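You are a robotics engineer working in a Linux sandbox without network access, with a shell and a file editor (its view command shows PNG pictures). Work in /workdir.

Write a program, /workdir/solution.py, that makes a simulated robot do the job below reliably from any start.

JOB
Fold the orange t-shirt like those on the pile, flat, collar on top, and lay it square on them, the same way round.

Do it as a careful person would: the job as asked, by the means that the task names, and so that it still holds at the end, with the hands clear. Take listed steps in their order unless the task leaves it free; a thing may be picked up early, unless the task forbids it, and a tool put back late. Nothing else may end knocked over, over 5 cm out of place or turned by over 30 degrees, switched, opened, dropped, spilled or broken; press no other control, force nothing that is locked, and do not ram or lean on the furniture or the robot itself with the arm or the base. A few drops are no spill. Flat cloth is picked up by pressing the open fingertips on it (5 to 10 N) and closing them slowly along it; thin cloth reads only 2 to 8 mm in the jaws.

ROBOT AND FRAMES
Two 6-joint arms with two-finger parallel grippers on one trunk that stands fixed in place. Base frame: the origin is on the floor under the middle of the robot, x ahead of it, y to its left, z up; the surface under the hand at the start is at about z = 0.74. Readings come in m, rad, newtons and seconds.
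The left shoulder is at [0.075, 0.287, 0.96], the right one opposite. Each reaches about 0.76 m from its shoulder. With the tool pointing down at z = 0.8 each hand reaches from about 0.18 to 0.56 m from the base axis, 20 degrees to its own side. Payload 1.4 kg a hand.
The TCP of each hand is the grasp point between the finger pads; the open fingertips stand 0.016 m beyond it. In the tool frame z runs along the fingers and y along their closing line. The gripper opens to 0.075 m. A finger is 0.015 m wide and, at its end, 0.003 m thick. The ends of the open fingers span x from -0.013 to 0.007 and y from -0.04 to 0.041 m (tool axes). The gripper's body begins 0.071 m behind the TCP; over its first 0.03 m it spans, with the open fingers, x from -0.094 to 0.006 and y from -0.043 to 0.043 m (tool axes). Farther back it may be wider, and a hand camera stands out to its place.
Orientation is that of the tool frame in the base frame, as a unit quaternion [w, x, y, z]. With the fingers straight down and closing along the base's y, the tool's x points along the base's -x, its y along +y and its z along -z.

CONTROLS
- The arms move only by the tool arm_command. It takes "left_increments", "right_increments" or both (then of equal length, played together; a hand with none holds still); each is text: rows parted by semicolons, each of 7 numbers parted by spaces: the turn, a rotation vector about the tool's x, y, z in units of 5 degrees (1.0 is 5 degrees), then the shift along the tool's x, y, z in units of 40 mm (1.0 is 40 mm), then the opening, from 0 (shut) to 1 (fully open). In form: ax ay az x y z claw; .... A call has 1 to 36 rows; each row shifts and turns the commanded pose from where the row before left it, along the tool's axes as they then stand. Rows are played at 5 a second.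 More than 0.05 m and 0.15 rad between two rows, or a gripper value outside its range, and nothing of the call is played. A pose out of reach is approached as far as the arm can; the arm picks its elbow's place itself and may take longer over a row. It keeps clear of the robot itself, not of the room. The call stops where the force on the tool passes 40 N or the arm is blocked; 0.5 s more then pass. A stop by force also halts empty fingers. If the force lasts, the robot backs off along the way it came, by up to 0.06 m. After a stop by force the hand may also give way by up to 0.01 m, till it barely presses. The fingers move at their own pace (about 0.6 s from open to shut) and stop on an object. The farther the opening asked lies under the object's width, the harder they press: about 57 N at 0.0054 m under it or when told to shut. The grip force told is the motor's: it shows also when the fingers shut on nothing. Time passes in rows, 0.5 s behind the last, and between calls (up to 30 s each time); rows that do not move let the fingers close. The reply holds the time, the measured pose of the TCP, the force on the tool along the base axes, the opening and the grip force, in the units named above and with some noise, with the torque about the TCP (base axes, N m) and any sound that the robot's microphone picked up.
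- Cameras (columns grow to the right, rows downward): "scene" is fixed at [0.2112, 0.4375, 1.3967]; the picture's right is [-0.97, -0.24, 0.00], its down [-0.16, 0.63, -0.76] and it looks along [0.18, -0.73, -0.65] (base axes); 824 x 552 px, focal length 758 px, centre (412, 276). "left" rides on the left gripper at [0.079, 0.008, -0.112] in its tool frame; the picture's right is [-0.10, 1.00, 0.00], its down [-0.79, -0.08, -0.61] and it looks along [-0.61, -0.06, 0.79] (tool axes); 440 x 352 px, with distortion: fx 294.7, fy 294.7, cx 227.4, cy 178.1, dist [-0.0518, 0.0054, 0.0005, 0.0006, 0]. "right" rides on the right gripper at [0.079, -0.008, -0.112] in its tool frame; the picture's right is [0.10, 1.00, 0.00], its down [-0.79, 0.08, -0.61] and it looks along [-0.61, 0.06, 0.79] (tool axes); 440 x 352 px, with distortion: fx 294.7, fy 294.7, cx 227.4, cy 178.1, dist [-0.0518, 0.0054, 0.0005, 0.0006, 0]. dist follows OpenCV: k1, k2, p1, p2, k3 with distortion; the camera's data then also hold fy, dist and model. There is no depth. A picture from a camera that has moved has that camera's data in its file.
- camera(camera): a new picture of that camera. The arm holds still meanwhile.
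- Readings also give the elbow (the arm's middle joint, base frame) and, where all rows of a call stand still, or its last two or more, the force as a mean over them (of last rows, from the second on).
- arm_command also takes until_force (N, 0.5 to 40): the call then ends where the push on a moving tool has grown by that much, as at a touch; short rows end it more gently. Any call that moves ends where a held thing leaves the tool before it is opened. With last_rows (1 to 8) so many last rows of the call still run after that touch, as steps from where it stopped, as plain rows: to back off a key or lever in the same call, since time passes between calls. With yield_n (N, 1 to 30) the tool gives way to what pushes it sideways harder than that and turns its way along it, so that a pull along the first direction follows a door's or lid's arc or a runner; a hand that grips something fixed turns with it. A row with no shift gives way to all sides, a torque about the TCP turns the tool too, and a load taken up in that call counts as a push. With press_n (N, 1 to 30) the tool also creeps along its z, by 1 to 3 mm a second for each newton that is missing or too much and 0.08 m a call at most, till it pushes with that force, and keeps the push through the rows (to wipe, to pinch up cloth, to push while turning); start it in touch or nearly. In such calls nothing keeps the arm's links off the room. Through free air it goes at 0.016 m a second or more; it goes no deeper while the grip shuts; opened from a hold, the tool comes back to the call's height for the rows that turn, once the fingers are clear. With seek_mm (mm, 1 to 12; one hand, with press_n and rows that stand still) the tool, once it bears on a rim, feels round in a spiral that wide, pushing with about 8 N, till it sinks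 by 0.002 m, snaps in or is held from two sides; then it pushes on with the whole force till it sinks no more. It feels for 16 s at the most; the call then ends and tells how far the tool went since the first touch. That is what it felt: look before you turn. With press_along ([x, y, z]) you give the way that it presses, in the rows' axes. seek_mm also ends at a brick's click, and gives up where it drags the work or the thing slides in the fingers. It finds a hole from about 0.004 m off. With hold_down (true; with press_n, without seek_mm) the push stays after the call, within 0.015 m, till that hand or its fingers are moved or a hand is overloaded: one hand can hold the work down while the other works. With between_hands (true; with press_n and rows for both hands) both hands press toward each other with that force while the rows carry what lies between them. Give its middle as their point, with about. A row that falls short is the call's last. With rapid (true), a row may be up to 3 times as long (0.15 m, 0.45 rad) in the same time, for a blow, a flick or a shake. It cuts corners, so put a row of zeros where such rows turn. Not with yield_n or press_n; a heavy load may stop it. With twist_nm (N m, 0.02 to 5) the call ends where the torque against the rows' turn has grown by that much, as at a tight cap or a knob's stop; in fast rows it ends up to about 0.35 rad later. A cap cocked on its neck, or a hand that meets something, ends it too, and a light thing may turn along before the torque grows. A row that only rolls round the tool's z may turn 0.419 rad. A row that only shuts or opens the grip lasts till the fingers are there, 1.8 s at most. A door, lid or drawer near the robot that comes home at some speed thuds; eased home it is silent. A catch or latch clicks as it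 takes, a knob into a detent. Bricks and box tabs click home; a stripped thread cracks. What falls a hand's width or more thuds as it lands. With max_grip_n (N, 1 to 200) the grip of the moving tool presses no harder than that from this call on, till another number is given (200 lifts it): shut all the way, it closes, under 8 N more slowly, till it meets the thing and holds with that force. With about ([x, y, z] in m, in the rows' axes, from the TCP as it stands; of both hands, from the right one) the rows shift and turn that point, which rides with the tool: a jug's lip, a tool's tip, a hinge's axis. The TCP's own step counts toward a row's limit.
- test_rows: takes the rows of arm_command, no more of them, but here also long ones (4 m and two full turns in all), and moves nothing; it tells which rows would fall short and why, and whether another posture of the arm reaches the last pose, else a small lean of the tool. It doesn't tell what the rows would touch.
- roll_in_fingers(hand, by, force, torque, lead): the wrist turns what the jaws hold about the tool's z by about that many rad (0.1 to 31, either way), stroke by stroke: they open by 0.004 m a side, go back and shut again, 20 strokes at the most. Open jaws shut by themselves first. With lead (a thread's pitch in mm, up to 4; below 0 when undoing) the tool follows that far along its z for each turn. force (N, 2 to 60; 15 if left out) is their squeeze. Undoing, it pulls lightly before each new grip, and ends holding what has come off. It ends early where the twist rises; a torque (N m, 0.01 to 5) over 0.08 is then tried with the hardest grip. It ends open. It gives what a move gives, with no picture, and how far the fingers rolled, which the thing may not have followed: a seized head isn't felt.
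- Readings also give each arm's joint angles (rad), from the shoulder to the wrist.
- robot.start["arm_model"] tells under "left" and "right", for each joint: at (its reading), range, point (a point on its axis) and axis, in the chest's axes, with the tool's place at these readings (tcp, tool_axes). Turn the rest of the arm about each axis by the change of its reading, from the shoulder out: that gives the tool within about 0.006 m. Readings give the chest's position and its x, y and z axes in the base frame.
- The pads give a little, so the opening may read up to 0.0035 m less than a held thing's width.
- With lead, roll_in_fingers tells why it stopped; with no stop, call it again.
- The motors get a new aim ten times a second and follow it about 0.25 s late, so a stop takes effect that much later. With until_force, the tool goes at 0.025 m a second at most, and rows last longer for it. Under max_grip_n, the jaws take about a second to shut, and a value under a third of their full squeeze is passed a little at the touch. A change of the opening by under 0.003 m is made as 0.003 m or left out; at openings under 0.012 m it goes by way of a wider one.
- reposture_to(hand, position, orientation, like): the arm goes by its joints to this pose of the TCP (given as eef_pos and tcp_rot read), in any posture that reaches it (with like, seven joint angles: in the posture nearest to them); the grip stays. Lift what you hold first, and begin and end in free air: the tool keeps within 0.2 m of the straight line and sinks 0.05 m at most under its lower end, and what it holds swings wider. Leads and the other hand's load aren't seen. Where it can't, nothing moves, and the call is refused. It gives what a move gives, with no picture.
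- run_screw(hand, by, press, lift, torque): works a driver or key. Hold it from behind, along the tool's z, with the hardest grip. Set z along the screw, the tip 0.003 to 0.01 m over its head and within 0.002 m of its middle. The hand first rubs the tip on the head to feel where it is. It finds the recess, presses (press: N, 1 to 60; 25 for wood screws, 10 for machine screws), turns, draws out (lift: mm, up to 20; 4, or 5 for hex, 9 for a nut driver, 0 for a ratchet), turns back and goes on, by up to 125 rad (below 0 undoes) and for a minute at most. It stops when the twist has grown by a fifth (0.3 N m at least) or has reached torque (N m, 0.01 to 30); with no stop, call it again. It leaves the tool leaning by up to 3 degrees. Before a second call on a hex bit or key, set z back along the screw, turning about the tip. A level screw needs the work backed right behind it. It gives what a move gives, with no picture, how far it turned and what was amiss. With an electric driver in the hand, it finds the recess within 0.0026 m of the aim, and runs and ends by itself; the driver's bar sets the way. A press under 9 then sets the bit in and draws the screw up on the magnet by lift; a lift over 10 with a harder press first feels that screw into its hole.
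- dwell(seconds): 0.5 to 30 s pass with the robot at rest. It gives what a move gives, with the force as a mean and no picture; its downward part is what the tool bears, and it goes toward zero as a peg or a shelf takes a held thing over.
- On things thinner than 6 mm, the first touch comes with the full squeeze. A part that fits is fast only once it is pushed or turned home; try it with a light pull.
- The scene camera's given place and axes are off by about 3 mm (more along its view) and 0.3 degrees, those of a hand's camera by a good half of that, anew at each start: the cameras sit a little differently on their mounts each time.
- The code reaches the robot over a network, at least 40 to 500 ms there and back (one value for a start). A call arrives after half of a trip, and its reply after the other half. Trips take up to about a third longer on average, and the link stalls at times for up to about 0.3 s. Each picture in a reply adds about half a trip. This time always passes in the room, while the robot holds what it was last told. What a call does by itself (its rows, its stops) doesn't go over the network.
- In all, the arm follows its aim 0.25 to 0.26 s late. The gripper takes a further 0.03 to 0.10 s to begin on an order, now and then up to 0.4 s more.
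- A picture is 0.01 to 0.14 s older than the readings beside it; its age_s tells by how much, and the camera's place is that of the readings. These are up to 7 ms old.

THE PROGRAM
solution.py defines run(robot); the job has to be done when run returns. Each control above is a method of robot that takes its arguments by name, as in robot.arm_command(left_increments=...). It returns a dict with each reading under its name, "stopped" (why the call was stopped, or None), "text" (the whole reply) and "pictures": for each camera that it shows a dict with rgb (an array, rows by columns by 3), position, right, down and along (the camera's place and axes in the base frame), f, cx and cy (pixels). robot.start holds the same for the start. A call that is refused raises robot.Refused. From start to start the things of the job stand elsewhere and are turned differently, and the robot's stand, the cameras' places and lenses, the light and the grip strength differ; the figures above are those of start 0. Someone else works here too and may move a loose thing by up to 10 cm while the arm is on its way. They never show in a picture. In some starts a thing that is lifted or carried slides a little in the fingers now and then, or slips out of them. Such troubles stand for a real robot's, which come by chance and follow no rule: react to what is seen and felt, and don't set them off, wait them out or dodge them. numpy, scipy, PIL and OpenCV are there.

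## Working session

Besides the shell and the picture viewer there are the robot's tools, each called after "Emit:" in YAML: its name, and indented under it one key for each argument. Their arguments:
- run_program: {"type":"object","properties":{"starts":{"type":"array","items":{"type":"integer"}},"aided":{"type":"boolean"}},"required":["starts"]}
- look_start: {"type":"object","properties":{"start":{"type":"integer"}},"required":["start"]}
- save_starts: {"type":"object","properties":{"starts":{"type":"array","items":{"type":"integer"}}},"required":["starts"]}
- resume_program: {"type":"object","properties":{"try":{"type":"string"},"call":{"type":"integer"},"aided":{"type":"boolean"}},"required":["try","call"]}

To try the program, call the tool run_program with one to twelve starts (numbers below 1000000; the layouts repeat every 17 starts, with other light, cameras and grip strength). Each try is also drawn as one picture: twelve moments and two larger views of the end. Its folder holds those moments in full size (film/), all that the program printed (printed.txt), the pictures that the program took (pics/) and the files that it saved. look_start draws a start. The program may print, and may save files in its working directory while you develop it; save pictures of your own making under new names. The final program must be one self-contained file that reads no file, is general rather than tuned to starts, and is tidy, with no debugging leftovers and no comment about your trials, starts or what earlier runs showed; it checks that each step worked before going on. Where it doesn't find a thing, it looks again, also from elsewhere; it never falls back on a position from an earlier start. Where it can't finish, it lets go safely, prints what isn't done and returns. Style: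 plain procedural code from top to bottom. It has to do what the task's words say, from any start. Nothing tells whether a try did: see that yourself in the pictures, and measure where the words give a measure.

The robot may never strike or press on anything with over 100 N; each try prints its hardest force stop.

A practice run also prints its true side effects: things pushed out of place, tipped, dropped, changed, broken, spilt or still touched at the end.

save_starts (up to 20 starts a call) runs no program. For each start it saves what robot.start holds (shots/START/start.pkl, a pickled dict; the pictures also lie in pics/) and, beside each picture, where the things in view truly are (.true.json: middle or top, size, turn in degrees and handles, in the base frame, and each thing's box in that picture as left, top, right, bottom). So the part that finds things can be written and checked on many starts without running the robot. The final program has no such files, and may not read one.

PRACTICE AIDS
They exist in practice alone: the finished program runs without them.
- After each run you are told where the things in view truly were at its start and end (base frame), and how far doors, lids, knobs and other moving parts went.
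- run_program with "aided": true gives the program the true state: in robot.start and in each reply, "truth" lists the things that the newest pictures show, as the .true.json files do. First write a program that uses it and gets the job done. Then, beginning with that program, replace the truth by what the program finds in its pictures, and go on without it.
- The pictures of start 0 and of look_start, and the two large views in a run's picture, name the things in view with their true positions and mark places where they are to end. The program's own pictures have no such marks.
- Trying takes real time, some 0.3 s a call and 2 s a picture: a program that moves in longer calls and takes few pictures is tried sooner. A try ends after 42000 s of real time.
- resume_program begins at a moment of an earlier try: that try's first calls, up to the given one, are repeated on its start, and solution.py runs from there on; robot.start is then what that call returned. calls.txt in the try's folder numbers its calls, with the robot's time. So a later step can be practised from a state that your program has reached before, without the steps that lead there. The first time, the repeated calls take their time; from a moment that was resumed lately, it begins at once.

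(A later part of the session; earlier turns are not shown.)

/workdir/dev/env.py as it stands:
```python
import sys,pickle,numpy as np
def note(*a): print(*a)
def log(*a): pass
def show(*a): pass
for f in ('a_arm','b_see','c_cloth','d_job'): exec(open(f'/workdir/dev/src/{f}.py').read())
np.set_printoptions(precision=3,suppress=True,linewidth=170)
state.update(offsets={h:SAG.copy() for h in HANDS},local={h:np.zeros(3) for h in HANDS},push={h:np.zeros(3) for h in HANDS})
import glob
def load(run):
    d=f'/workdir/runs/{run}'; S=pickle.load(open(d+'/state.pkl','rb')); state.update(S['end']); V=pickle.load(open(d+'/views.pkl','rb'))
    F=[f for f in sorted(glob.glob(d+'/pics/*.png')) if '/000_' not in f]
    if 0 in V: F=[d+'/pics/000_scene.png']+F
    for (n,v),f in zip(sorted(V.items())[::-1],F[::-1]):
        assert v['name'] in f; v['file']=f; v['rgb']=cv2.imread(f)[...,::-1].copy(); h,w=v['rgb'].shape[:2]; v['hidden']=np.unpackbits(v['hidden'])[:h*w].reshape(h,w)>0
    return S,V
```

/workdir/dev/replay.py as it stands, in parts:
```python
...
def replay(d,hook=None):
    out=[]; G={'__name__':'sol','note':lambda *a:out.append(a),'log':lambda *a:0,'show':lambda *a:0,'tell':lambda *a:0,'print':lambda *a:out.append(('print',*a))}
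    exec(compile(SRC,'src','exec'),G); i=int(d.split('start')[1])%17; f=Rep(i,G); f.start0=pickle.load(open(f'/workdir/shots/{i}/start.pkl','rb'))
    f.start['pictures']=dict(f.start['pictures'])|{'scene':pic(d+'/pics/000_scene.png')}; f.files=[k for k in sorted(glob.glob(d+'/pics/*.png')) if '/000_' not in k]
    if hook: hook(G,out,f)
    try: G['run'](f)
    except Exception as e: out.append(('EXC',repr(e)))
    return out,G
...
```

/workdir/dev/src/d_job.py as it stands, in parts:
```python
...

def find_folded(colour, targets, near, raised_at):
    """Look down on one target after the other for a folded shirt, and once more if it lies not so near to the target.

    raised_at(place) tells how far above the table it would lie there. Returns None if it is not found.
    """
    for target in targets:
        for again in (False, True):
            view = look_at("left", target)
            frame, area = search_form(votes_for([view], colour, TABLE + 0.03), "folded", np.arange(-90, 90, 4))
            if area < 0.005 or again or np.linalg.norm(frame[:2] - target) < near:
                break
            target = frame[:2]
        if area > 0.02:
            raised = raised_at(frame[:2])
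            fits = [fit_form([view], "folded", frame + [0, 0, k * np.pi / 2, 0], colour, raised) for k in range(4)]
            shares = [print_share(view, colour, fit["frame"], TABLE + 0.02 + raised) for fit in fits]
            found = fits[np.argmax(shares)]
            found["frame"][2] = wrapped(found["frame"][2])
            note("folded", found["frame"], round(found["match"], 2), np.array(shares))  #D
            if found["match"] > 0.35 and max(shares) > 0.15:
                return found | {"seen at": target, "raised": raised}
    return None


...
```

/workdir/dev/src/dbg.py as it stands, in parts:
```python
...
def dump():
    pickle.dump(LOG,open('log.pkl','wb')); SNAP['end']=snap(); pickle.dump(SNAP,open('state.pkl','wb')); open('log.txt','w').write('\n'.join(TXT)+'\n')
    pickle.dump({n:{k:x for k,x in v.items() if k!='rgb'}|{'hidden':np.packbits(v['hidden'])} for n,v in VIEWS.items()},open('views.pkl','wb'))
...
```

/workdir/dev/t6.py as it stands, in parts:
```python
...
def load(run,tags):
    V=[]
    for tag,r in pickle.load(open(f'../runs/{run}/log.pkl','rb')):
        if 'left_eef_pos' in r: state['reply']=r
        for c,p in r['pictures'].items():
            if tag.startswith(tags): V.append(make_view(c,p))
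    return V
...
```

```bash
cd /workdir/dev; cat src/b_see.py; cat replay.py t68.py; cat mk.sh final.sh; cat src/dbg.py
```

```text
# ---------------------------------------------------------------- seeing

# Half the outline of a t-shirt that lies flat: along it from the hem, and across from its middle.
HALF_SHIRT = [(0, 0.1825), (0.296, 0.1825), (0.279, 0.22), (0.378, 0.281), (0.387, 0.275), (0.455, 0.153),
              (0.487, 0.07), (0.499, 0.057), (0.487, 0.03), (0.484, 0)]
SHIRT = np.array([(a, -b) for a, b in HALF_SHIRT] + HALF_SHIRT[-2::-1])[::-1]
CLOTH = TABLE + 0.003
# The left side is folded in deeper toward the hem, by this slope, as that flap unrolls a little on the way to the pile.
TAPER = {1: 0.05, -1: 0.0}
GRID = np.stack(np.meshgrid(np.arange(0, 1.001, 0.01), np.arange(-0.8, 0.801, 0.01), indexing="ij"), -1)


def orthonormal(matrix):
    u, _, v = np.linalg.svd(matrix)
    return u @ v


def project(view, points, pose):
    local = (points - pose[0]) @ pose[1]
    depth = np.maximum(local[..., 2], 1e-3)
    x, y = local[..., 0] / depth, local[..., 1] / depth
    k1, k2, p1, p2, k3 = view["dist"]
    r = np.minimum(x * x + y * y, 2.5)
    radial = 1 + k1 * r + k2 * r ** 2 + k3 * r ** 3
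    x, y = x * radial + 2 * p1 * x * y + p2 * (r + 2 * x * x), y * radial + p1 * (r + 2 * y * y) + 2 * p2 * x * y
    return np.stack([x, y], -1) * view["lens"].diagonal()[:2] + view["lens"][:2, 2]


def rays(view, pixels):
    flat = cv2.undistortPoints(pixels.astype(float).reshape(-1, 1, 2), view["lens"], view["dist"]).reshape(-1, 2)
    return np.c_[flat, np.ones(len(flat))]


def on_plane(directions, pose, height):
    """Where rays of a camera meet a level plane, and how far off that is."""
    directions = directions @ pose[1].T
    distance = (height - pose[0][2]) / np.minimum(directions[:, 2], -0.05)
    return (pose[0] + distance[:, None] * directions)[:, :2], distance


def make_view(name, picture):
    """A picture with its lens, its camera's place as read, and the pixels that the own gripper or the stand hides."""
    axes = orthonormal(np.array([picture["right"], picture["down"], picture["along"]]).T)
    view = {"name": name, "rgb": picture["rgb"], "pose": (np.array(picture["position"]), axes),
            "lens": np.array([[picture["f"], 0, picture["cx"]], [0, picture.get("fy", picture["f"]), picture["cy"]],
                              [0, 0, 1.0]]),
            "dist": np.array(picture.get("dist", np.zeros(5)), float)}
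    hidden = np.zeros(view["rgb"].shape[:2], np.uint8)
    if name in HANDS:
        position, axes = view["hand"] = read_pose(name)
        half = gap_of(name) / 2
        parts = [[[0.008, s * (half - 0.001), 0.018], [0.008, s * (half + 0.004), 0.018],
                  [-0.013, s * (half - 0.001), 0.018], [0.008, s * (half + 0.029), -0.066],
                  [0.008, s * (half - 0.001), -0.07], [-0.06, s * (half - 0.001), -0.06]] for s in (-1, 1)]
        parts.append([[x, y, z] for x in (0.008, -0.094) for y in (-0.062, 0.062) for z in (-0.064, -0.09)])
        for part in parts:
            corners = project(view, position + np.array(part) @ axes.T, view["pose"])
            cv2.fillConvexPoly(hidden, cv2.convexHull(corners.astype(np.int32)), 1)
        hidden = cv2.dilate(hidden, np.ones((13, 13), np.uint8))
    hidden[:3], hidden[-3:], hidden[:, :3], hidden[:, -3:] = 1, 1, 1, 1
    pixels = np.indices(hidden.shape)[::-1, ::4, ::4]
    stand = on_plane(rays(view, pixels.reshape(2, -1).T), camera_pose(view), STAND_TOP)[0][:, 0] < STAND_FRONT + 0.004
    stand = cv2.resize(stand.reshape(pixels.shape[1:]).astype(np.uint8), hidden.shape[::-1])
    view["hidden"] = (hidden | stand) > 0
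    return view


def take_view(name):
    return make_view(name, state["robot"].camera(camera=name)["pictures"][name])


def camera_pose(view, offsets=None, error=np.zeros(6)):
    """The camera's true place and axes; error turns and shifts it further, about the TCP for a hand."""
    position, axes = view["pose"]
    pivot, rotation, shift = position, turn(error[:3]), error[3:]
    if "hand" in view:
        pivot = view["hand"][0]
        place, tool_axes = shifted(view["name"], *view["hand"], (offsets or state["offsets"])[view["name"]])
        rotation, shift = rotation @ tool_axes @ view["hand"][1].T, shift + place - pivot
    return pivot + shift + rotation @ (position - pivot), rotation @ axes


def balanced(rgb):
    """Red, green and blue of a picture, scaled so that its grey parts are neutral."""
    smooth = cv2.GaussianBlur(rgb, (0, 0), 0.9) + 4.0
    sample = smooth[::4, ::4].reshape(-1, 3)
    sample = np.vstack([sample / sample[:, 1:2], np.ones(3)])
    grey = sample[(np.abs(np.log(sample[:, 0])) < 0.24) & (np.abs(np.log(sample[:, 0] / sample[:, 2])) < 0.45)]
    return np.moveaxis(smooth / np.median(grey, 0), -1, 0)


def orange(rgb):
    red, green, blue_ = balanced(rgb)
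    return (red > 1.24 * green) & (red > 1.36 * blue_)


def blue(rgb):
    red, _, blue_ = balanced(rgb)
    return (blue_ > 1.32 * red) & (blue_ > 35)


def pixels_of(view, points):
    """The rows and columns at which a view has these points, and whether it shows them."""
    pose = camera_pose(view)
    pixels = np.clip(project(view, points, pose), 0, np.array(view["hidden"].shape[::-1]) - 1).astype(int)
    where = pixels[..., 1], pixels[..., 0]
    return where, ~view["hidden"][where] & (unit(points - pose[0]) @ pose[1][:, 2] > 0.6)


def colour_at(view, colour, spots, height):
    """For places (x, y) at this height: whether a view has the colour there, and whether it shows them at all."""
    where, shown = pixels_of(view, np.concatenate([spots, np.full((*spots.shape[:-1], 1), height)], -1))
    return shown & colour(view["rgb"])[where], shown


def votes_for(views, colour, height):
    """For each centimetre of the table: 1 where the views show the colour, -1 where they do not, 0 where none sees."""
    found, seen = np.sum([colour_at(view, colour, GRID, height) for view in views], 0)
    return (2 * found - seen) / np.maximum(seen, 1)


def search(votes, outline, yaws):
    """The frame, with one of these yaws, at which the outline gathers most votes, and their area in square metres."""
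    best = []
    for yaw in np.radians(yaws):
        stamp = np.zeros((121, 121))
        corners = placed(outline, np.array([60, 60, yaw, 100]))
        cv2.fillPoly(stamp, [np.round(corners[:, ::-1]).astype(np.int32)], 1)
        score = cv2.filter2D(votes, -1, stamp, borderType=cv2.BORDER_CONSTANT)
        at = np.unravel_index(score.argmax(), score.shape)
        best.append((score[at] * 1e-4, *GRID[at], yaw))
    area, *frame = max(best)
    return np.r_[frame, 1], area


def edges_of(view, mask, every=4):
    """Rays to points on the mask's outline that nothing hides, and rays to a step farther along it."""
    mask = cv2.morphologyEx(mask.astype(np.uint8), cv2.MORPH_OPEN, np.ones((3, 3), np.uint8))
    lines = [c[:, 0] for c in cv2.findContours(mask, cv2.RETR_EXTERNAL, cv2.CHAIN_APPROX_NONE)[0]
             if cv2.contourArea(c) > 150]
    if not lines:
        return np.zeros((0, 3)), np.zeros((0, 3))
    pixels = np.vstack(lines)
    along = unit(np.vstack([np.roll(line, -4, 0) - np.roll(line, 4, 0) for line in lines]))
    chosen = np.flatnonzero(~view["hidden"][pixels[:, 1], pixels[:, 0]])[::every]
    if not len(chosen):
        return np.zeros((0, 3)), np.zeros((0, 3))
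    return rays(view, pixels[chosen] + 0.5), rays(view, pixels[chosen] + 0.5 + along[chosen])


def nearest_sides(points, along, outline):
    """For edge points, the nearest side of the outline that runs their way, and the distance to it."""
    sides = np.roll(outline, -1, 0) - outline
    offsets = points[:, None] - outline
    share = np.clip((offsets * sides).sum(-1) / (sides * sides).sum(-1), 0, 1)
    distance = np.linalg.norm(offsets - share[..., None] * sides, axis=-1) + 0.2 * (along @ unit(sides).T > -0.75)
    return distance.argmin(1), distance.min(1)


def fit_edges(edge_sets, model, spread, height=CLOTH, reach=0.04):
    """Fit parameters, with these prior spreads about zero, so that the edges lie on an outline.

    model(x) gives the cameras' poses and the outline. Returns x and each edge point's distance from the outline.
    """
    x = np.zeros(len(spread))
    for tolerance in np.r_[np.geomspace(reach, 0.002, 8), 0.002, 0.002]:
        poses, outline = model(x)
        matches = []
        for (first, second), pose in zip(edge_sets, poses):
            points, distance = on_plane(first, pose, height)
            side, miss = nearest_sides(points, unit(on_plane(second, pose, height)[0] - points), outline)
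            matches.append((side, miss, 1 / (1 + (miss / tolerance) ** 2) / (0.003 + 0.012 * distance)))

        def residuals(values):
            poses, outline = model(values)
            normals = unit(np.roll(outline, -1, 0) - outline) @ np.array([[0, -1], [1, 0]])
            parts = [((on_plane(edges[0], pose, height)[0] - outline[side]) * normals[side]).sum(1) * weight
                     for edges, pose, (side, _, weight) in zip(edge_sets, poses, matches)]
            return np.concatenate(parts + [values / spread])

        now = residuals(x)
        slopes = np.stack([(residuals(x + 1e-5 * e) - now) / 1e-5 for e in np.eye(len(x))], 1)
        x = x - np.linalg.lstsq(slopes, now, rcond=None)[0]
    return x, [miss for _, miss, _ in matches]


def look_pose(hand, target):
    """A pose from which the hand's camera looks down on target from as high and as straight as it can."""
    mount = orthonormal(np.array([[-0.1 * SIDE[hand], 1, 0], [-0.79, -0.08 * SIDE[hand], -0.61],
                                  [-0.61, -0.06 * SIDE[hand], 0.79]]).T)
    yaw, height, back, aside = (a.ravel() for a in np.meshgrid(
        np.radians(np.arange(-150, 151, 15)), np.arange(1.25, 0.99, -0.03), np.arange(-0.1, 0.21, 0.05),
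        np.arange(-0.18, 0.19, 0.06)))
    ahead = np.c_[np.cos(yaw), np.sin(yaw), 0 * yaw]
    camera = np.r_[target[:2], 0] + height[:, None] * UP - back[:, None] * ahead + aside[:, None] * np.cross(UP, ahead)
    along = unit(np.r_[target[:2], TABLE] + 0.16 * (height - TABLE)[:, None] * ahead - camera)
    down = unit(ahead - along * (ahead * along).sum(1, keepdims=True))
    axes = np.stack([np.cross(down, along), down, along], -1) @ mount.T
    places = camera - axes @ np.array([0.079, 0.008 * SIDE[hand], -0.112])
    angles = joints(hand, places, axes)[0]
    faults, _ = strains(hand, places, axes, OPEN)
    good = (faults < -0.004).all(1) & (np.abs(angles[:, 3:]) < [1.42, 1.4, 1.93]).all(1)
    good &= (places[:, 0] > 0.2) & (places[:, 2] > 0.88)
    if not good.any():
        raise Trouble(f"the {hand} hand cannot look at {np.round(target, 2)}")
    best = np.where(good, height - 2 * (back ** 2 + aside ** 2) - 0.011 * np.abs(yaw), -9).argmax()
    return places[best], axes[best], OPEN


def look_at(hand, target):
    travel({hand: look_pose(hand, target)})
    return take_view(hand)


def look_with_both(target):
    """A picture from high above with each hand's camera."""
    views = []
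    for hand in HANDS:
        park([OTHER[hand]])
        views.append(look_at(hand, target))
    park()
    return views


def share_on(misses, tolerance=0.006):
    return float(np.mean(np.r_[np.concatenate(misses), 1] < tolerance))


def calibrate(views, frame):
    """Refine the flat shirt's frame, and learn from it how far the joints stand off their readings."""
    edge_sets = [edges_of(view, orange(view["rgb"]), 5) for view in views]
    spread = [0.05, 0.05, 0.2, 0.01] + 2 * [0.01, 0.007, 0.012, 0.04, 0.04, 0.05]
    for view in views:
        spread += [0.006] * 3 + [0.002 if "hand" in view else 0.003] * 3

    def offsets_of(x):
        return {"left": SAG + x[4:10], "right": SAG + x[10:16]}

    def model(x):
        poses = [camera_pose(view, offsets_of(x), error) for view, error in zip(views, x[16:].reshape(-1, 6))]
        return poses, placed(SHIRT, frame + x[:4])

    x, misses = fit_edges(edge_sets, model, np.array(spread))
    return frame + x[:4], offsets_of(x), misses


def flat_outline(shape):
    return SHIRT


def strip_outline(shape):
    """The shirt with its sides folded in: shape holds changes of its half widths and of its ends."""
    sides = [[(along, s * (0.107 + width - TAPER[s] * (0.45 - along)))
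              for along, width in zip((end, 0.24, 0.474 + shape[8]), widths)]
             for s, widths, end in ((1, shape[:3], shape[6]), (-1, shape[3:6], shape[7]))]
    neck = [(along + shape[8], across) for along, across in HALF_SHIRT[6:]]
    return np.array(sides[0] + neck + [(a, -b) for a, b in neck[-2::-1]] + sides[1][::-1])


def half_outline(shape):
    """The shirt with its left side folded in."""
    return np.vstack([strip_outline(shape)[:3], SHIRT[6:]])


def folded_outline(shape):
    """A folded shirt about its middle, the collar ahead: shape holds changes of length, width and taper."""
    length, width, taper = 0.117 + shape[0] / 2, 0.104 + shape[1] / 2, shape[2] / 2
    half = [(-length, width - taper), (0, width), (length, width)]
    return np.array(half + [(a, -b) for a, b in half[::-1]])


# For each form of the shirt: its outline, the spreads of its shape values and the height of its edges.
FORMS = {"flat": (flat_outline, [], CLOTH),
         "half": (half_outline, [0.015] * 6 + [0.005, 0.005, 0.004], TABLE + 0.005),
         "strip": (strip_outline, [0.015] * 6 + [0.01] * 3, TABLE + 0.006),
         "folded": (folded_outline, [0.02, 0.02, 0.01], TABLE + 0.012)}


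def fit_form(views, form, frame, colour=orange, raised=0.0):
    """Refine a form's frame and shape from the colour's edges in the views."""
    outline_of, spread, height = FORMS[form]
    edge_sets = [edges_of(view, colour(view["rgb"]), 4) for view in views]
    first = 3 + len(spread)
    spread = [0.03, 0.03, 0.15] + spread + ([0.005] * 3 + [0.002] * 3) * len(views)

    def model(x):
        poses = [camera_pose(view, error=error) for view, error in zip(views, x[first:].reshape(-1, 6))]
        return poses, placed(outline_of(x[3:first]), frame + np.r_[x[:3], 0])

    x, misses = fit_edges(edge_sets, model, np.array(spread), height + raised, 0.03)
    found = {"form": form, "frame": frame + np.r_[x[:3], 0], "outline": outline_of(x[3:first]),
             "match": share_on(misses)}
    (note if colour is orange else log)("fit", form, found["frame"][:2], round(np.degrees(found["frame"][2]), 1), x[3:first].round(3), round(found["match"], 2))  #D
    return found


def search_form(votes, form, yaws):
    outline_of, spread, _ = FORMS[form]
    return search(votes, outline_of(np.zeros(len(spread))), yaws)
# replay.py runs... : feed the saved pictures of final-build runs to the dev build, to see what it measured
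import sys,glob,json,os,pickle,numpy as np,cv2
from fake import Fake,RR,Rot
SRC=''.join(open(f'/workdir/dev/src/{f}.py').read() for f in ('a_arm','b_see','c_cloth','d_job'))
def pic(f):
    p=json.load(open(f[:-3]+'json')); p['rgb']=cv2.imread(f)[...,::-1].copy(); return p
def ax(p):
    u,_,v=np.linalg.svd(np.array([p['right'],p['down'],p['along']]).T); return u@v
class Rep(Fake):
    def camera(s,camera):
        f=s.files.pop(0); assert camera in f,(camera,f); p=pic(f); s.last=f
        if camera!='scene':
            q0=s.start0['pictures'][camera]; P0,R0=np.array(s.start0[camera+'_eef_pos']),RR(s.start0[camera+'_tcp_rot']); Q=ax(p)@ax(q0).T
            R=Q@R0; P=np.array(p['position'])+Q@(P0-np.array(q0['position'])); q=Rot.from_matrix(R).as_quat()
            s.G['state']['reply']=dict(s.G['state']['reply'])|{camera+'_eef_pos':list(P),camera+'_tcp_rot':[q[3],*q[:3]]}
        return {'pictures':{camera:p}}
def replay(d,hook=None):
    out=[]; G={'__name__':'sol','note':lambda *a:out.append(a),'log':lambda *a:0,'show':lambda *a:0,'tell':lambda *a:0,'print':lambda *a:out.append(('print',*a))}
    exec(compile(SRC,'src','exec'),G); i=int(d.split('start')[1])%17; f=Rep(i,G); f.start0=pickle.load(open(f'/workdir/shots/{i}/start.pkl','rb'))
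    f.start['pictures']=dict(f.start['pictures'])|{'scene':pic(d+'/pics/000_scene.png')}; f.files=[k for k in sorted(glob.glob(d+'/pics/*.png')) if '/000_' not in k]
    if hook: hook(G,out,f)
    try: G['run'](f)
    except Exception as e: out.append(('EXC',repr(e)))
    return out,G
def hook(G,out,f):
    def slide_of(pile):
        view, beyond = G['take_view']("left"), np.arange(-0.03, 0.06, 0.0005)
        spots = np.stack(np.meshgrid(np.arange(0, 0.051, 0.01), pile["outline"][1, 1] - 0.005 + beyond, indexing="ij"), -1)
        where, shown = G['pixels_of'](view, np.dstack([G['placed'](spots, pile["frame"]), np.full(spots.shape[:2], 0.781)]))
        votes = np.where(G['blue'](view["rgb"]), 1, G['orange'](view["rgb"]) - 1)[where] * shown
        m=np.median(beyond[votes.cumsum(1).argmax(1)]); out.append(('raw',round(m*1000))); return max(0,m)
    G['slide_of']=slide_of
    g=G['draw_on_pile']
    def draw(shirt,pile):
        out.append(('draw',(G['offset_from'](shirt['frame'],pile['frame'])*[1000,1000,1]).round().tolist(),(shirt['outline'][2]*2000).round().tolist(),round(shirt['outline'][1,1]*2000))); f.shirt=shirt; g(shirt,pile)
    G['draw_on_pile']=draw
    c=G['check_place']
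    def check(view,thing,colour,height,least):
        c(view,thing,colour,height,least)
        e=G['edges_of'](view,colour(view['rgb']),2); pts=G['within'](G['on_plane'](e[0],G['camera_pose'](view),height)[0],thing['frame'])*1000
        s=1 if colour is G['orange'] else -1; k=(np.abs(pts[:,0]-20)<30)&(pts[:,1]*s>60)
        out.append(('edge',colour.__name__[0],round(np.median(pts[k,1])-s*thing['outline'][1,1]*1000) if k.any() else None))
    G['check_place']=check
def one(d):
    out,G=replay(d,hook); return d[-12:],[(o[0],*[np.round(np.array(k)*[1000,1000,1]).tolist() for k in o[2:3]]) if o[:2]==('off','pile') else o for o in out if o[0] in('raw','draw','edge','EXC') or o[:2]==('off','pile')]
if __name__=='__main__':
    from multiprocessing import Pool
    with Pool(2) as P:
        for n,o in P.imap(one,[k for a in sys.argv[1:] for k in sorted(glob.glob('/workdir/runs/'+a))]): print(n,*[' '.join(map(str,k)) for k in o],sep=' | ')
from replay import *
def one(d):
    out,G=replay(d); return d[-12:],[o[2:] for o in out if o[:2]==('off','slide')],[(o[2]*[1000,1000,1]).round() for o in out if o[:2]==('off','pile')]
if __name__=='__main__':
    from multiprocessing import Pool
    with Pool(2) as P:
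        for r in P.imap(one,[k for a in sys.argv[1:] for k in sorted(glob.glob('/workdir/runs/'+a))]): print(r[0],*[' '.join(map(str,k)) for k in r[1]],*r[2])
#!/bin/sh
# mk.sh [experiment|-] [run call] : dev build; the state is that at the call's end (commands) with what was known before the next call
cd /workdir/dev/src; cat a_arm.py b_see.py c_cloth.py d_job.py dbg.py > /workdir/solution.py
if [ -n "$1" ] && [ "$1" != - ]; then cat "$1" >> /workdir/solution.py; fi
if [ -n "$2" ]; then python3 - "$2" "$3" >> /workdir/solution.py <<'P'
import sys,pickle,base64
S=pickle.load(open(f'/workdir/runs/{sys.argv[1]}/state.pkl','rb')); n=int(sys.argv[2])
a,b=S[n]; s={**(b or S['end']),**{k:a[k] for k in ('command','local','push')}}
print(f"RESUME=({n},{base64.b64encode(pickle.dumps(s))!r})")
P
fi
#!/bin/sh
cd /workdir/dev/src; cat a_arm.py b_see.py c_cloth.py d_job.py | grep -v '#D$' > /workdir/solution.py


import time, pickle, copy, base64
np.set_printoptions(precision=3, suppress=True, linewidth=170)
LOG=[]; SNAP={}; T0=time.time(); TXT=[]; TRUTH={}
def log(*a): TXT.append(' '.join(str(k) for k in a))
def note(*a):
    log('##',*a)
    if a[0] in ('EXC','!!','off'): print(f"[{state['robot'].n}]",*a)
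def snap(): return copy.deepcopy({k:v for k,v in state.items() if k not in('robot','reply')})
class Spy:
    def __init__(s,robot,n=0): s.r=robot; s.start=robot.start; s.Refused=robot.Refused; s.n=n
    def __getattr__(s,name):
        def call(**k):
            import sys
            SNAP[s.n]=(SNAP.get(s.n,(snap(),))[0],snap())
            r=getattr(s.r,name)(**k); s.n+=1; SNAP[s.n]=(snap(),None)
            f=sys._getframe(1); tags=[]
            while f and len(tags)<4 and f.f_code.co_name not in ('run','_run'): tags.append(f.f_code.co_name); f=f.f_back
            tag='<'.join(t for t in tags if t not in ('move','take_view','job'))
            LOG.append((s.n,tag,{k:v for k,v in r.items() if k!='pictures'},state['command'].copy())); TRUTH.update({t['name']:t for t in r.get('truth',[])})
            if name=='arm_command':
                for h in HANDS:
                    if h+'_increments' in k:
                        c=state['command'][h]; p=np.array(r[h+'_eef_pos']); w,x,y,z=r[h+'_tcp_rot']; R=Rotation.from_quat([x,y,z,w]).as_matrix()
                        log(f"[{s.n}] {tag} t={r['t']:.1f} w={time.time()-T0:.0f} n={k[h+'_increments'].count(';')+1} {h[0]} tip={tip_of((p,R,r[h+'_finger_gap'])).round(3)} err={((p-c[0])*1000).round()} F={np.round(r[h+'_ft_force'])} gap={r[h+'_finger_gap']} gf={r[h+'_finger_force']:.0f}")
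                extra=[l for l in r['text'].split('\n') if not l.startswith(('left_','right_','chest','t:','left j','right j','stops so far'))]
                if extra: note('!!',extra)
            else: log(f"[{s.n}] {tag} {name} {k} w={time.time()-T0:.0f}")
            return r
        return call
VIEWS={}
_make_view=make_view
def make_view(name,picture):
    v=_make_view(name,picture); VIEWS[state['robot'].n]=v; return v
def dump():
    pickle.dump(LOG,open('log.pkl','wb')); SNAP['end']=snap(); pickle.dump(SNAP,open('state.pkl','wb')); open('log.txt','w').write('\n'.join(TXT)+'\n')
    pickle.dump({n:{k:x for k,x in v.items() if k!='rgb'}|{'hidden':np.packbits(v['hidden'])} for n,v in VIEWS.items()},open('views.pkl','wb'))
RESUME=None; _run=run
def after(): pass
def job(): lay_on_pile(state['shirt'],state['table'])
def run(robot):
    spy=Spy(robot,RESUME[0] if RESUME else 0)
    try:
        if RESUME:
            begin(spy); state.update(pickle.loads(base64.b64decode(RESUME[1]))); job()
        else: _run(spy)
        after()
    except Exception as e:
        import traceback; note('EXC',repr(e),[f'{f.name}:{f.lineno}' for f in traceback.extract_tb(e.__traceback__)[1:]])
        if type(robot).__name__=='Fake': raise
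    finally: dump()
def show(cam='scene'):
    take_view(cam); log('    ',[(k['name'][7:11],k['centre'],k['yaw']+90,k['tilt']) for k in TRUTH.values() if 'yaw' in k], [(k['corners'],k['top_z'],k.get('own_corners'),k.get('neck')) for k in TRUTH.values() if 'corners' in k])
def inspect(frame,hand='left',z=0.79,dirs=(0,60,120,180,270)):
    mount = orthonormal(np.array([[-0.1 * SIDE[hand], 1, 0], [-0.79, -0.08 * SIDE[hand], -0.61],[-0.61, -0.06 * SIDE[hand], 0.79]]).T)
    for d in dirs:
        dd,el,r,roll=(a.ravel() for a in np.meshgrid(np.radians(d+np.degrees(frame[2])+np.arange(-30,31,10)),np.radians(np.arange(15,56,5)),[0.24,0.28,0.32],np.radians(np.arange(0,360,15))))
        off=np.c_[np.cos(dd)*np.cos(el),np.sin(dd)*np.cos(el),np.sin(el)]; cam=np.r_[frame[:2],z]+r[:,None]*off; along=-off
        down=unit(-UP+along*along[:,2:]); down=down*np.cos(roll)[:,None]+np.cross(along,down)*np.sin(roll)[:,None]
        axes=np.stack([np.cross(down,along),down,along],-1)@mount.T; places=cam-axes@np.array([0.079,0.008*SIDE[hand],-0.112])
        f,b=strains(hand,places,axes,OPEN); ang=joints(hand,places,axes)[0]
        good=(f<-0.004).all(1)&(np.abs(ang[:,3:])<[1.42,1.4,1.93]).all(1)&(places[:,0]>0.2)&((b[0][...,2]-b[1]).min(1)>0.84)&((b[0][...,1]+b[1]).max(1)<max(0.62,frame[1]+0.2))
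        if not good.any(): log('no inspect',d); continue
        k=np.where(good,-el-0.5*np.abs(wrapped(dd-np.radians(d)-frame[2]))-0.1*np.abs(wrapped(roll)),-99).argmax()
        p,R,g=aim_of(hand)
        travel({hand:(np.r_[frame[:2]-[0.05,0],1.0],tool(0,20),OPEN)}); travel({hand:(places[k],axes[k],OPEN)}); take_view(hand)
B0={}
def tell(label,cam='left'):
    cam and take_view(cam); b=[k for k in TRUTH.values() if 'blue' in k['name']]; o=[k for k in TRUTH.values() if 'corners' in k]
    if not b or not o: return
    b,o=b[0],o[0]; b0=B0.setdefault('b',b); fr=np.r_[b0['centre'][:2],np.radians(b0['yaw']+90),1]; f=lambda p:(within(p,fr)*1000).round().astype(int).tolist()
    C=[f(c)+[round((c[2]-0.74)*1000)] for c in o['corners']]; m=np.mean(C,0); C.sort(key=lambda c:np.arctan2(c[1]-m[1],c[0]-m[0]))
    t=f"{label} blue {f(b['centre'])} {b['yaw']-b0['yaw']:.0f} {C} sep {np.linalg.norm(np.subtract(*o['own_corners'][:2]))*1e3:.0f} top {o['top_z']}"; print(t if label=='end' else f"{label} {o['top_z']}" if label=='top' else t[:t.index('[[')]+t[t.index('sep'):t.index('top')],end='\n' if label=='end' else '; '); log('TELL',t)
def piles(label):
    b=[k for k in TRUTH.values() if 'blue' in k['name']]; g=[k for k in TRUTH.values() if 'grey' in k['name']]
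    if not b or not g: return
    b,g=b[0],g[0]; b0=B0.setdefault('p',b); fr=np.r_[b0['centre'][:2],np.radians(b0['yaw']+90),1]; f=lambda p:(within(p,fr)*1000).round().astype(int).tolist()
    print(label,'blue',f(b['centre']),round(b['yaw']-b0['yaw']),'grey',f(g['centre']),round(g['yaw']-b0['yaw']),end='; ')
```

```bash
cd /workdir/dev; sed -i "s/'tell':lambda \*a:0,'print'/'tell':lambda *a:0,'piles':lambda *a:0,'print'/" replay.py; cat fake.py | head -60; cat t49.py; ls ../runs | awk -F_ '{print $1}' | uniq -c | awk '$1>=6' | tail -20; nproc
```

```text
# dry run: a stand-in robot that follows commands exactly and draws ideal results, to catch crashes, bad rows and collisions
import sys,os,pickle,numpy as np,cv2
from scipy.spatial.transform import Rotation as Rot
sys.path.insert(0,'/workdir/dev'); from vis0 import truths,project,frame
def RR(q): return Rot.from_quat([*q[1:],q[0]]).as_matrix()
PILES={0:(.383,.349,-5),1:(.422,.395,-4),2:(.388,.411,29),3:(.501,.345,-6),4:(.45,.527,3),5:(.362,.375,0),6:(.526,.375,-25),7:(.435,.427,1),8:(.303,.45,14),9:(.503,.432,22),10:(.535,.381,-18),11:(.399,.404,21),12:(.442,.472,-1),13:(.427,.36,-27),14:(.461,.351,-9),15:(.515,.451,18),16:(.356,.334,-8)}
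class Fake:
    Refused=RuntimeError; fake=1
    def __init__(s,i,G):
        s.G=G; s.start=pickle.load(open(f'/workdir/shots/{i}/start.pkl','rb')); s.T=truths(i); s.c={}; s.start['truth']=[]; s.r=dict(s.start); s.r['text']='t: 0'; s.r['pictures']={}
        o,u,v=frame(s.T['orange t-shirt']); s.frame=np.r_[o[:2],np.arctan2(u[1],u[0]),1]; s.form='flat'; s.z=0; p=PILES[i]; s.pile=np.array([p[0],p[1],np.radians(p[2]),1]); s.worst={}
        s.pose={h:(np.array(s.r[h+'_eef_pos']),RR(s.r[h+'_tcp_rot']),0.075) for h in ('left','right')}
    def arm_command(s,**k):
        r=dict(s.r); r['stopped']=None; G=s.G
        rows={h:k[h+'_increments'].split(';') for h in ('left','right') if h+'_increments' in k}; n=len(next(iter(rows.values()))); assert n<=36 and all(len(v)==n for v in rows.values())
        for j in range(n):
            for h in rows:
                a=np.array(rows[h][j].split(),float); assert np.linalg.norm(a[:3])*np.radians(5)<0.1501 and np.linalg.norm(a[3:6])*0.04<0.0501 and 0<=a[6]<=1,(h,a)
                p,R,_=s.pose[h]; s.pose[h]=(p+R@a[3:6]*0.04,R@Rot.from_rotvec(np.radians(a[:3]*5)).as_matrix(),a[6]*0.075)
            keep=G['state']['local'],G['state']['offsets']; G['state']['local']={h:np.zeros(3) for h in s.pose}; G['state']['offsets']={h:np.zeros(6) for h in s.pose}
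            F={h:G['strains'](h,*s.pose[h]) for h in s.pose}; G['state']['local'],G['state']['offsets']=keep
            for key,val in (('arms',G['overlaps'](F['left'][1],F['right'][1]).max()),*[(f'r{q}',max(F[h][0][q] for h in F)) for q in range(6)],('stand',max(F[h][0][6:28].max() for h in F)),('wall',(F['left'][1][0][:,1]+F['left'][1][1]).max()-0.68)):
                if val>s.worst.get(key,(-9,))[0]: s.worst[key]=(round(float(val),3),G['state']['robot'].n+1 if hasattr(G['state']['robot'],'n') else 0)
        for h in rows:
            p,R,g=s.pose[h]; low=G['tip_of']((p,R,g))[2]; p=p+[0,0,max(0,0.743-low)]; q=Rot.from_matrix(R).as_quat(); r[h+'_eef_pos']=list(p); r[h+'_tcp_rot']=[q[3],*q[:3]]; r[h+'_finger_gap']=max(0.007,g)
        r['t']+=0.2*n+0.7; s.r=r; return r
    def camera(s,camera):
        p=dict(s.start['pictures'][camera]); G=s.G
        if camera!='scene':
            P0,R0,P1,R1=np.array(s.start[camera+'_eef_pos']),RR(s.start[camera+'_tcp_rot']),np.array(s.r[camera+'_eef_pos']),RR(s.r[camera+'_tcp_rot']); Q=R1@R0.T
            p['position']=P1+Q@(p['position']-P0)
            for k in ('right','down','along'): p[k]=Q@p[k]
        im=np.full(p['rgb'].shape,140,'u1'); f,sp,z=G['FORMS'][s.form]; a=np.linspace(0,6.28,12)
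        for O,fr,z,c in ((G['folded_outline'](np.array([-.008,-.003,.015])),s.pile,0.773,(70,100,150)),(np.c_[np.cos(a),np.sin(a)]*.028-[.052,0],s.pile,0.78,(60,60,60)),(f(np.zeros(len(sp))),s.frame,z+s.z,(220,120,60)))+(((np.c_[np.cos(a),np.sin(a)]*.028-[.052,0],s.frame,0.76+s.z,(60,60,60)),) if s.form=='folded' else ()):
            O=np.vstack([np.linspace(a,b,20) for a,b in zip(O,np.roll(O,-1,0))]); W=np.c_[G['placed'](O,fr),np.full(len(O),z)]
            ok=(W-p['position'])@p['along']>0.45*np.linalg.norm(W-p['position'],axis=1)
            if ok.sum()>2: cv2.fillPoly(im,[np.clip(project(p,W[ok]),-5000,5000).astype('i4')],c)
        p['rgb']=im; return {'pictures':{camera:p}}
def dry(i,quiet):
    G={'__name__':'sol'}
    if quiet: G['print']=lambda *a: (print(*a) if 'EXC' in str(a) or 'ot done' in str(a) or 'rying' in str(a) else None)
    exec(compile(open('/workdir/solution.py').read(),'solution.py','exec'),G); f=Fake(i,G); G['SAG'][:]=0
    if 'left_lying' in G: G['left_lying']=(lambda g:lambda s:g(s) and False)(G['left_lying'])
    def hook(name,after):
        if name not in G: return
        g=G[name]
        def w(*a): r=g(*a); after(*a); return r
        G[name]=w
    def side(shirt,side,*a): f.form='half' if side>0 else 'strip'; f.frame=np.r_[f.frame[:3],1]-[0.008,0,0,0]
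    def half(shirt): f.form='folded'; f.frame=np.r_[G['placed']([0.12,0],f.frame),f.frame[2]+np.pi,1]
    def slid(a,b,*c): f.frame=b+(b-a)*[0,0,0,0]+([0.02,0,0.1,0] if abs(G['wrapped'](b[2]-a[2]))>1 else 0)
    def on(*a): f.frame=f.pile+[0,-0.005,0,0]; f.z=0.041
    hook('slide_strip',lambda fr,far:setattr(f,'frame',np.r_[np.clip(f.frame[0],0.18,0.214),f.frame[1:]])); hook('fold_side',side); hook('fold_in_half',half); hook('slide_folded',slid); hook('draw_on_pile',on); hook('nudge',lambda *a:setattr(f,'frame',f.pile.copy()))
    g=G['work_frame']
    fs=G['fold_side']
    def fs2(shirt,side,goal,*a): fs(shirt,side,goal,*a); f.frame=np.r_[goal[:3],1]-[0.008,0,0,0]
    G['fold_side']=fs2
    os.chdir('/tmp')
    try: G['run'](f)
    except Exception:
# widths of the shirt in the last picture (on the pile) and before the draw
from env import *
import glob,json,re
from fake import PILES
def extents(f,z,yaw0,at=None):
    p=json.load(open(f[:-3]+'json')); p['rgb']=cv2.imread(f)[...,::-1].copy(); v=make_view('x',p)
    m=cv2.morphologyEx(orange(v['rgb']).astype('u1'),cv2.MORPH_OPEN,np.ones((3,3),'u1')); c=max(cv2.findContours(m,cv2.RETR_EXTERNAL,cv2.CHAIN_APPROX_NONE)[0],key=cv2.contourArea)[:,0]
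    W=on_plane(rays(v,c+0.5),v['pose'],z)[0]; Q=within(W,np.r_[W.mean(0),np.radians(yaw0),1])*1000
    a=min(np.arange(-12,12.1,0.5),key=lambda a:np.ptp(within(Q,np.r_[0,0,np.radians(a),1]),axis=0).prod()); Q2=within(Q,np.r_[0,0,np.radians(a),1])
    lo=Q[:,0].min(); st=[np.ptp(Q[np.abs(Q[:,0]-lo-s)<12,1]) for s in (35,110,185)]
    return np.r_[np.ptp(Q,axis=0),np.ptp(Q2,axis=0),a,st].round()
A=[]
for d in [k for a in sys.argv[1:] for k in sorted(glob.glob('/workdir/runs/'+a))]:
    run=d.split('/')[-1]; f=sorted(glob.glob(d+'/pics/*left.png'))[-1]
    if 'neither' in open(d+'/printed.txt').read(): continue
    e=extents(f,0.795,PILES[int(run.split('start')[1])%17][2]); A.append(e); s=''
    try: s=[l for l in open(d+'/log.txt') if 'fit strip' in l][-1]; s=(np.array(re.findall(r'\[(.*?)\]',s)[1].split(),float)*1000).round()
    except Exception: pass
    print(run,e,s)
print('mean',np.mean(A,0).round(),'sd',np.std(A,0).round())
      6 042
     12 046
     12 059
     12 061
     12 065
     12 070
     12 071
     12 072
     10 073
     12 076
     12 079
      6 084
     12 088
     12 089
     12 090
     12 091
     12 093
     12 112
     12 125
     12 146
2
```

```bash
cd /workdir/dev; cat > t83.py <<'E'
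# shapes after each fold, for final-build runs (replayed) and dev runs (logs)
import replay as R,sys,glob,os,re,pickle,numpy as np
def hook(G,out,f):
    g=G['fit_form']
    def fit(views,form,frame,colour=None,raised=0.0):
        r=g(views,form,frame,colour or G['orange'],raised)
        out.append((form,'o' if colour in(None,G['orange']) else 'b',r,raised)); return r
    G['fit_form']=fit
    h=G['find_folded']
    def ff(colour,*a):
        n=len(out); r=h(colour,*a); del out[n:]
        if r: out.append(('F','o' if colour is G['orange'] else 'b',r,r['raised']))
        return r
    G['find_folded']=ff
    s=G['settle']
    def st(hand,shirt,*a):
        s(hand,shirt,*a); out.append(('settle',hand,G['state']['local'][hand].copy(),shirt['form']))
    G['settle']=st
def one(d):
    c=d+'/shapes.pkl'
    if not os.path.exists(c):
        R.SRC=open(f'/workdir/dev/old/final_{d.split("/")[-1][:3]}.py').read()
        out,G=R.replay(d,hook); pickle.dump(out,open(c,'wb'))
    return d,pickle.load(open(c,'rb'))
if __name__=='__main__':
    from multiprocessing import Pool
    with Pool(2) as P:
        for d,out in P.imap(one,[k for a in sys.argv[1:] for k in sorted(glob.glob('/workdir/runs/'+a))]):
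            t=[d[-3:]]
            for o in out:
                if o[0]=='half': t.append('half '+str((o[2]['outline'][:3,1]*1000).round().astype(int)))
                if o[0]=='strip': t.append('strip '+str((o[2]['outline'][[0,1,2,-1,-2,-3],1]*1000).round().astype(int)))
                if o[0]=='folded' or o[:2]==('F','o'): t.append('f '+str((o[2]['outline'][2]*2000).round().astype(int)))
                if o[0] in('EXC','print'): t.append(str(o[1])[:30])
            b=[o for o in out if o[:2]==('F','b')]; print(*t,'pile',(b[0][2]['outline'][1,1]*2000).round() if b else '')
E
time python3 t83.py '146*' '091*' '093*'
```

```text
213 half [ 74  87 107] strip [  71   89  103  -98 -100  -95] f [232 203] f [227 201] f [229 200] f [222 208] f [228 211] The t-shirt lies folded on the pile 205.0
214 half [ 83  91 104] strip [  74   93  103  -98 -100 -102] strip [  80   94  103  -96 -102 -102] strip [  80   93  103  -97 -102 -102] f [232 210] f [231 205] f [220 206] f [222 212] The t-shirt lies folded on the pile 202.0
215 half [ 76  92 107] strip [  72   92  105  -94 -100  -98] f [222 207] f [219 203] f [227 214] f [227 216] Not done: the folded t-shirt d pile 202.0
216 half [82 90 94] strip [ 71  90  94 -98 -96 -90] f [230 196] f [226 189] f [227 189] f [220 189] f [224 190] The t-shirt lies folded on the pile 200.0
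217 half [80 84 89] strip [  76   85   88 -101  -91  -88] strip [  77   85   89 -100  -92  -87] f [232 192] f [230 191] f [221 197] f [225 201] The t-shirt lies folded on the pile 201.0
218 half [77 85 93] strip [ 74  90  93 -96 -90 -94] f [229 193] f [223 189] f [217 188] f [223 191] The t-shirt lies folded on the pile 201.0
219 half [76 84 93] strip [ 77  89  93 -95 -95 -92] f [235 193] f [225 189] f [225 194] f [227 196] The t-shirt lies folded on the pile 203.0
220 half [ 77  92 104] strip [  74   92  104 -101 -100  -99] f [234 202] f [233 203] f [229 205] f [231 210] The t-shirt lies folded on the pile 205.0
221 half [79 88 98] strip [ 74  90  99 -99 -96 -97] f [232 201] f [228 198] f [220 200] f [224 205] The t-shirt lies folded on the pile 203.0
222 half [ 79  90 101] strip [  77   91   99 -100  -99  -95] f [229 203] f [225 198] f [224 191] f [226 196] The t-shirt lies folded on the pile 203.0
223 half [ 76  92 106] strip [ 74  91 101 -97 -95 -96] f [231 198] f [229 199] f [226 200] f [228 206] The t-shirt lies folded on the pile 205.0
224 half [ 79  92 106] strip [  71   93  104  -94  -98 -102] strip [  72   92  103  -96  -98 -103] f [231 207] f [228 204] f [215 222] f [222 224] The t-shirt lies folded on the pile 203.0multiprocessing.pool.RemoteTraceback: 
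"""
Traceback (most recent call last):
  File "/workdir/dev/t83.py", line 23, in one
    out,G=R.replay(d,hook); pickle.dump(out,open(c,'wb'))
          ~~~~~~~~^^^^^^^^
  File "/workdir/dev/replay.py", line 20, in replay
    f.start['pictures']=dict(f.start['pictures'])|{'scene':pic(d+'/pics/000_scene.png')}; f.files=[k for k in sorted(glob.glob(d+'/pics/*.png')) if '/000_' not in k]
                                                           ~~~^^^^^^^^^^^^^^^^^^^^^^^^^
  File "/workdir/dev/replay.py", line 6, in pic
    p=json.load(open(f[:-3]+'json')); p['rgb']=cv2.imread(f)[...,::-1].copy(); return p
                ~~~~^^^^^^^^^^^^^^^
FileNotFoundError: [Errno 2] No such file or directory: '/workdir/runs/091_start150/pics/000_scene.json'
"""

The above exception was the direct cause of the following exception:

Traceback (most recent call last):
  File "/workdir/dev/t83.py", line 28, in <module>
    for d,out in P.imap(one,[k for a in sys.argv[1:] for k in sorted(glob.glob('/workdir/runs/'+a))]):
                 ~~~~~~^^^^^^^^^^^^^^^^^^^^^^^^^^^^^^^^^^^^^^^^^^^^^^^^^^^^^^^^^^^^^^^^^^^^^^^^^^^^^^
FileNotFoundError: [Errno 2] No such file or directory: '/workdir/runs/091_start150/pics/000_scene.json'

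real	0m54.384s
user	1m43.435s
sys	0m1.396s
```

```bash
cd /workdir/dev; ls ../runs/091_start150 ../runs/091_start150/pics | head -20; ls ../runs/125_start196 ../runs/112_start1* | head -30; python3 t49.py '146*' '125*' '112*' 2>&1 | tail -40
```

```text
../runs/091_start150:
calls.txt
film.png
printed.txt
solution.py
../runs/112_start179:
calls.txt
film
film.png
log.pkl
log.txt
pics
printed.txt
solution.py
state.pkl
views.pkl

../runs/112_start181:
calls.txt
film
film.png
log.pkl
log.txt
pics
printed.txt
solution.py
state.pkl
views.pkl

../runs/112_start182:
calls.txt
film
film.png
log.pkl
log.txt
146_start213 [249. 221. 248. 220.   2. 199. 216. 220.] 
146_start214 [236. 223. 239. 216.  -6. 199. 212. 218.] 
146_start215 [238. 244. 236. 245.   4. 201. 233. 237.] 
146_start216 [226. 196. 228. 193.  -2. 185. 190. 190.] 
146_start217 [241. 212. 243. 210.  -3. 183. 200. 211.] 
146_start218 [237. 194. 234. 195.   2. 181. 191. 192.] 
146_start219 [242. 211. 240. 211.   2. 187. 200. 211.] 
146_start220 [247. 219. 245. 220.   2. 198. 215. 219.] 
146_start221 [240. 210. 236. 211.  -2. 191. 206. 209.] 
146_start222 [249. 199. 243. 199.  -3. 190. 198. 196.] 
146_start223 [244. 214. 244. 214.   2. 192. 208. 213.] 
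146_start224 [242. 250. 243. 243. -12. 208. 237. 244.] 
125_start196 [245. 222. 245. 220.   2. 201. 215. 220.] [-14.  -6.  -5. -10.  -6.  -7.   1.   3.  -4.]
125_start197 [232. 230. 233. 227.  -4. 201. 218. 227.] [-9. -4. -6. -9. -9. -5. -1.  9. -7.]
125_start198 [238. 209. 234. 212.   4. 194. 207. 208.] [-10.  -3.  -9. -11. -11.  -7.   1.   5.  -6.]
125_start199 [230. 225. 229. 224.  -1. 201. 217. 223.] [-13.  -2.  -7.  -7. -10.  -8.   1.   5.  -6.]
125_start200 [237. 197. 238. 195.  -2. 177. 192. 191.] [-15. -12. -16. -21. -15. -15.  -0.   6.  -7.]
125_start201 [234. 206. 237. 201.  -2. 190. 200. 202.] [-15.  -6.  -7. -12. -13.  -7.   2.   6.  -8.]
125_start202 [242. 236. 243. 235.  -2. 201. 221. 236.] [-11.  -5.  -9. -10.  -6.  -3.  -1.   7.  -7.]
125_start204 [241. 209. 236. 209.  -4. 188. 202. 208.] [-12.  -7.  -7. -15. -11.  -9.   1.   5.  -7.]
125_start206 [246. 209. 244. 208.  -2. 188. 199. 208.] [-11.  -7. -10. -12. -11. -11.   1.   4.  -6.]
125_start209 [246. 215. 245. 212.  -3. 199. 212. 212.] [ -9.  -5. -10.  -8.  -8. -11.   1.   5.  -7.]
125_start211 [241. 221. 243. 206.   6. 198. 207. 203.] [-10.  -2. -12. -10. -11.  -7.  -1.   6.  -6.]
112_start179 [246. 228. 245. 228.   1. 209. 224. 228.] [-8. -4. -5. -7. -7. -9.  2.  1. -3.]
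112_start181 [241. 233. 236. 236.   5. 203. 225. 231.] [-7. -1. -5. -6. -7. -7.  0.  6. -7.]
112_start182 [235. 239. 236. 237.  -2. 205. 228. 235.] [-10.  -5.  -9. -12.  -9.  -7.   1.   4.  -6.]
112_start183 [241. 231. 241. 231.   2. 202. 222. 231.] [ -9.  -6. -13.  -8. -11. -11.  -0.   7.  -6.]
112_start185 [251. 204. 250. 204.   0. 186. 199. 202.] [ -5. -13. -21. -11.  -9. -14.   1.   5.  -5.]
112_start186 [234. 222. 233. 222.   0. 201. 218. 220.] [-14.  -3.  -2. -13.  -8.  -7.   2.   4.  -7.]
112_start189 [248. 211. 246. 210.  -2. 192. 205. 209.] [-10.  -5.  -8.  -6. -10. -11.   1.   6.  -7.]
112_start191 [239. 209. 239. 209.   0. 190. 203. 206.] [ -9. -10. -10. -10. -13. -13.   2.   2.  -4.]
112_start192 [242. 212. 243. 209.  -4. 189. 201. 209.] [-14.  -9.  -8. -14. -12. -13.   3.   3.  -7.]
112_start193 [236. 213. 238. 202.  -6. 192. 201. 202.] [ -9.  -5. -11. -12. -14. -11.   2.   3.  -5.]
112_start194 [247. 218. 246. 218.   3. 195. 211. 217.] [ -9.  -2. -13.  -7. -13. -10.  -1.   7.  -5.]
112_start195 [240. 204. 235. 202.  -4. 190. 197. 203.] [-14. -10. -12.  -9. -16. -13.   1.   5.  -6.]
mean [241. 217. 240. 215.  -1. 194. 209. 214.] sd [ 6. 13.  5. 13.  4.  8. 12. 14.]ls: cannot access '../runs/091_start150/pics': No such file or directory
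```

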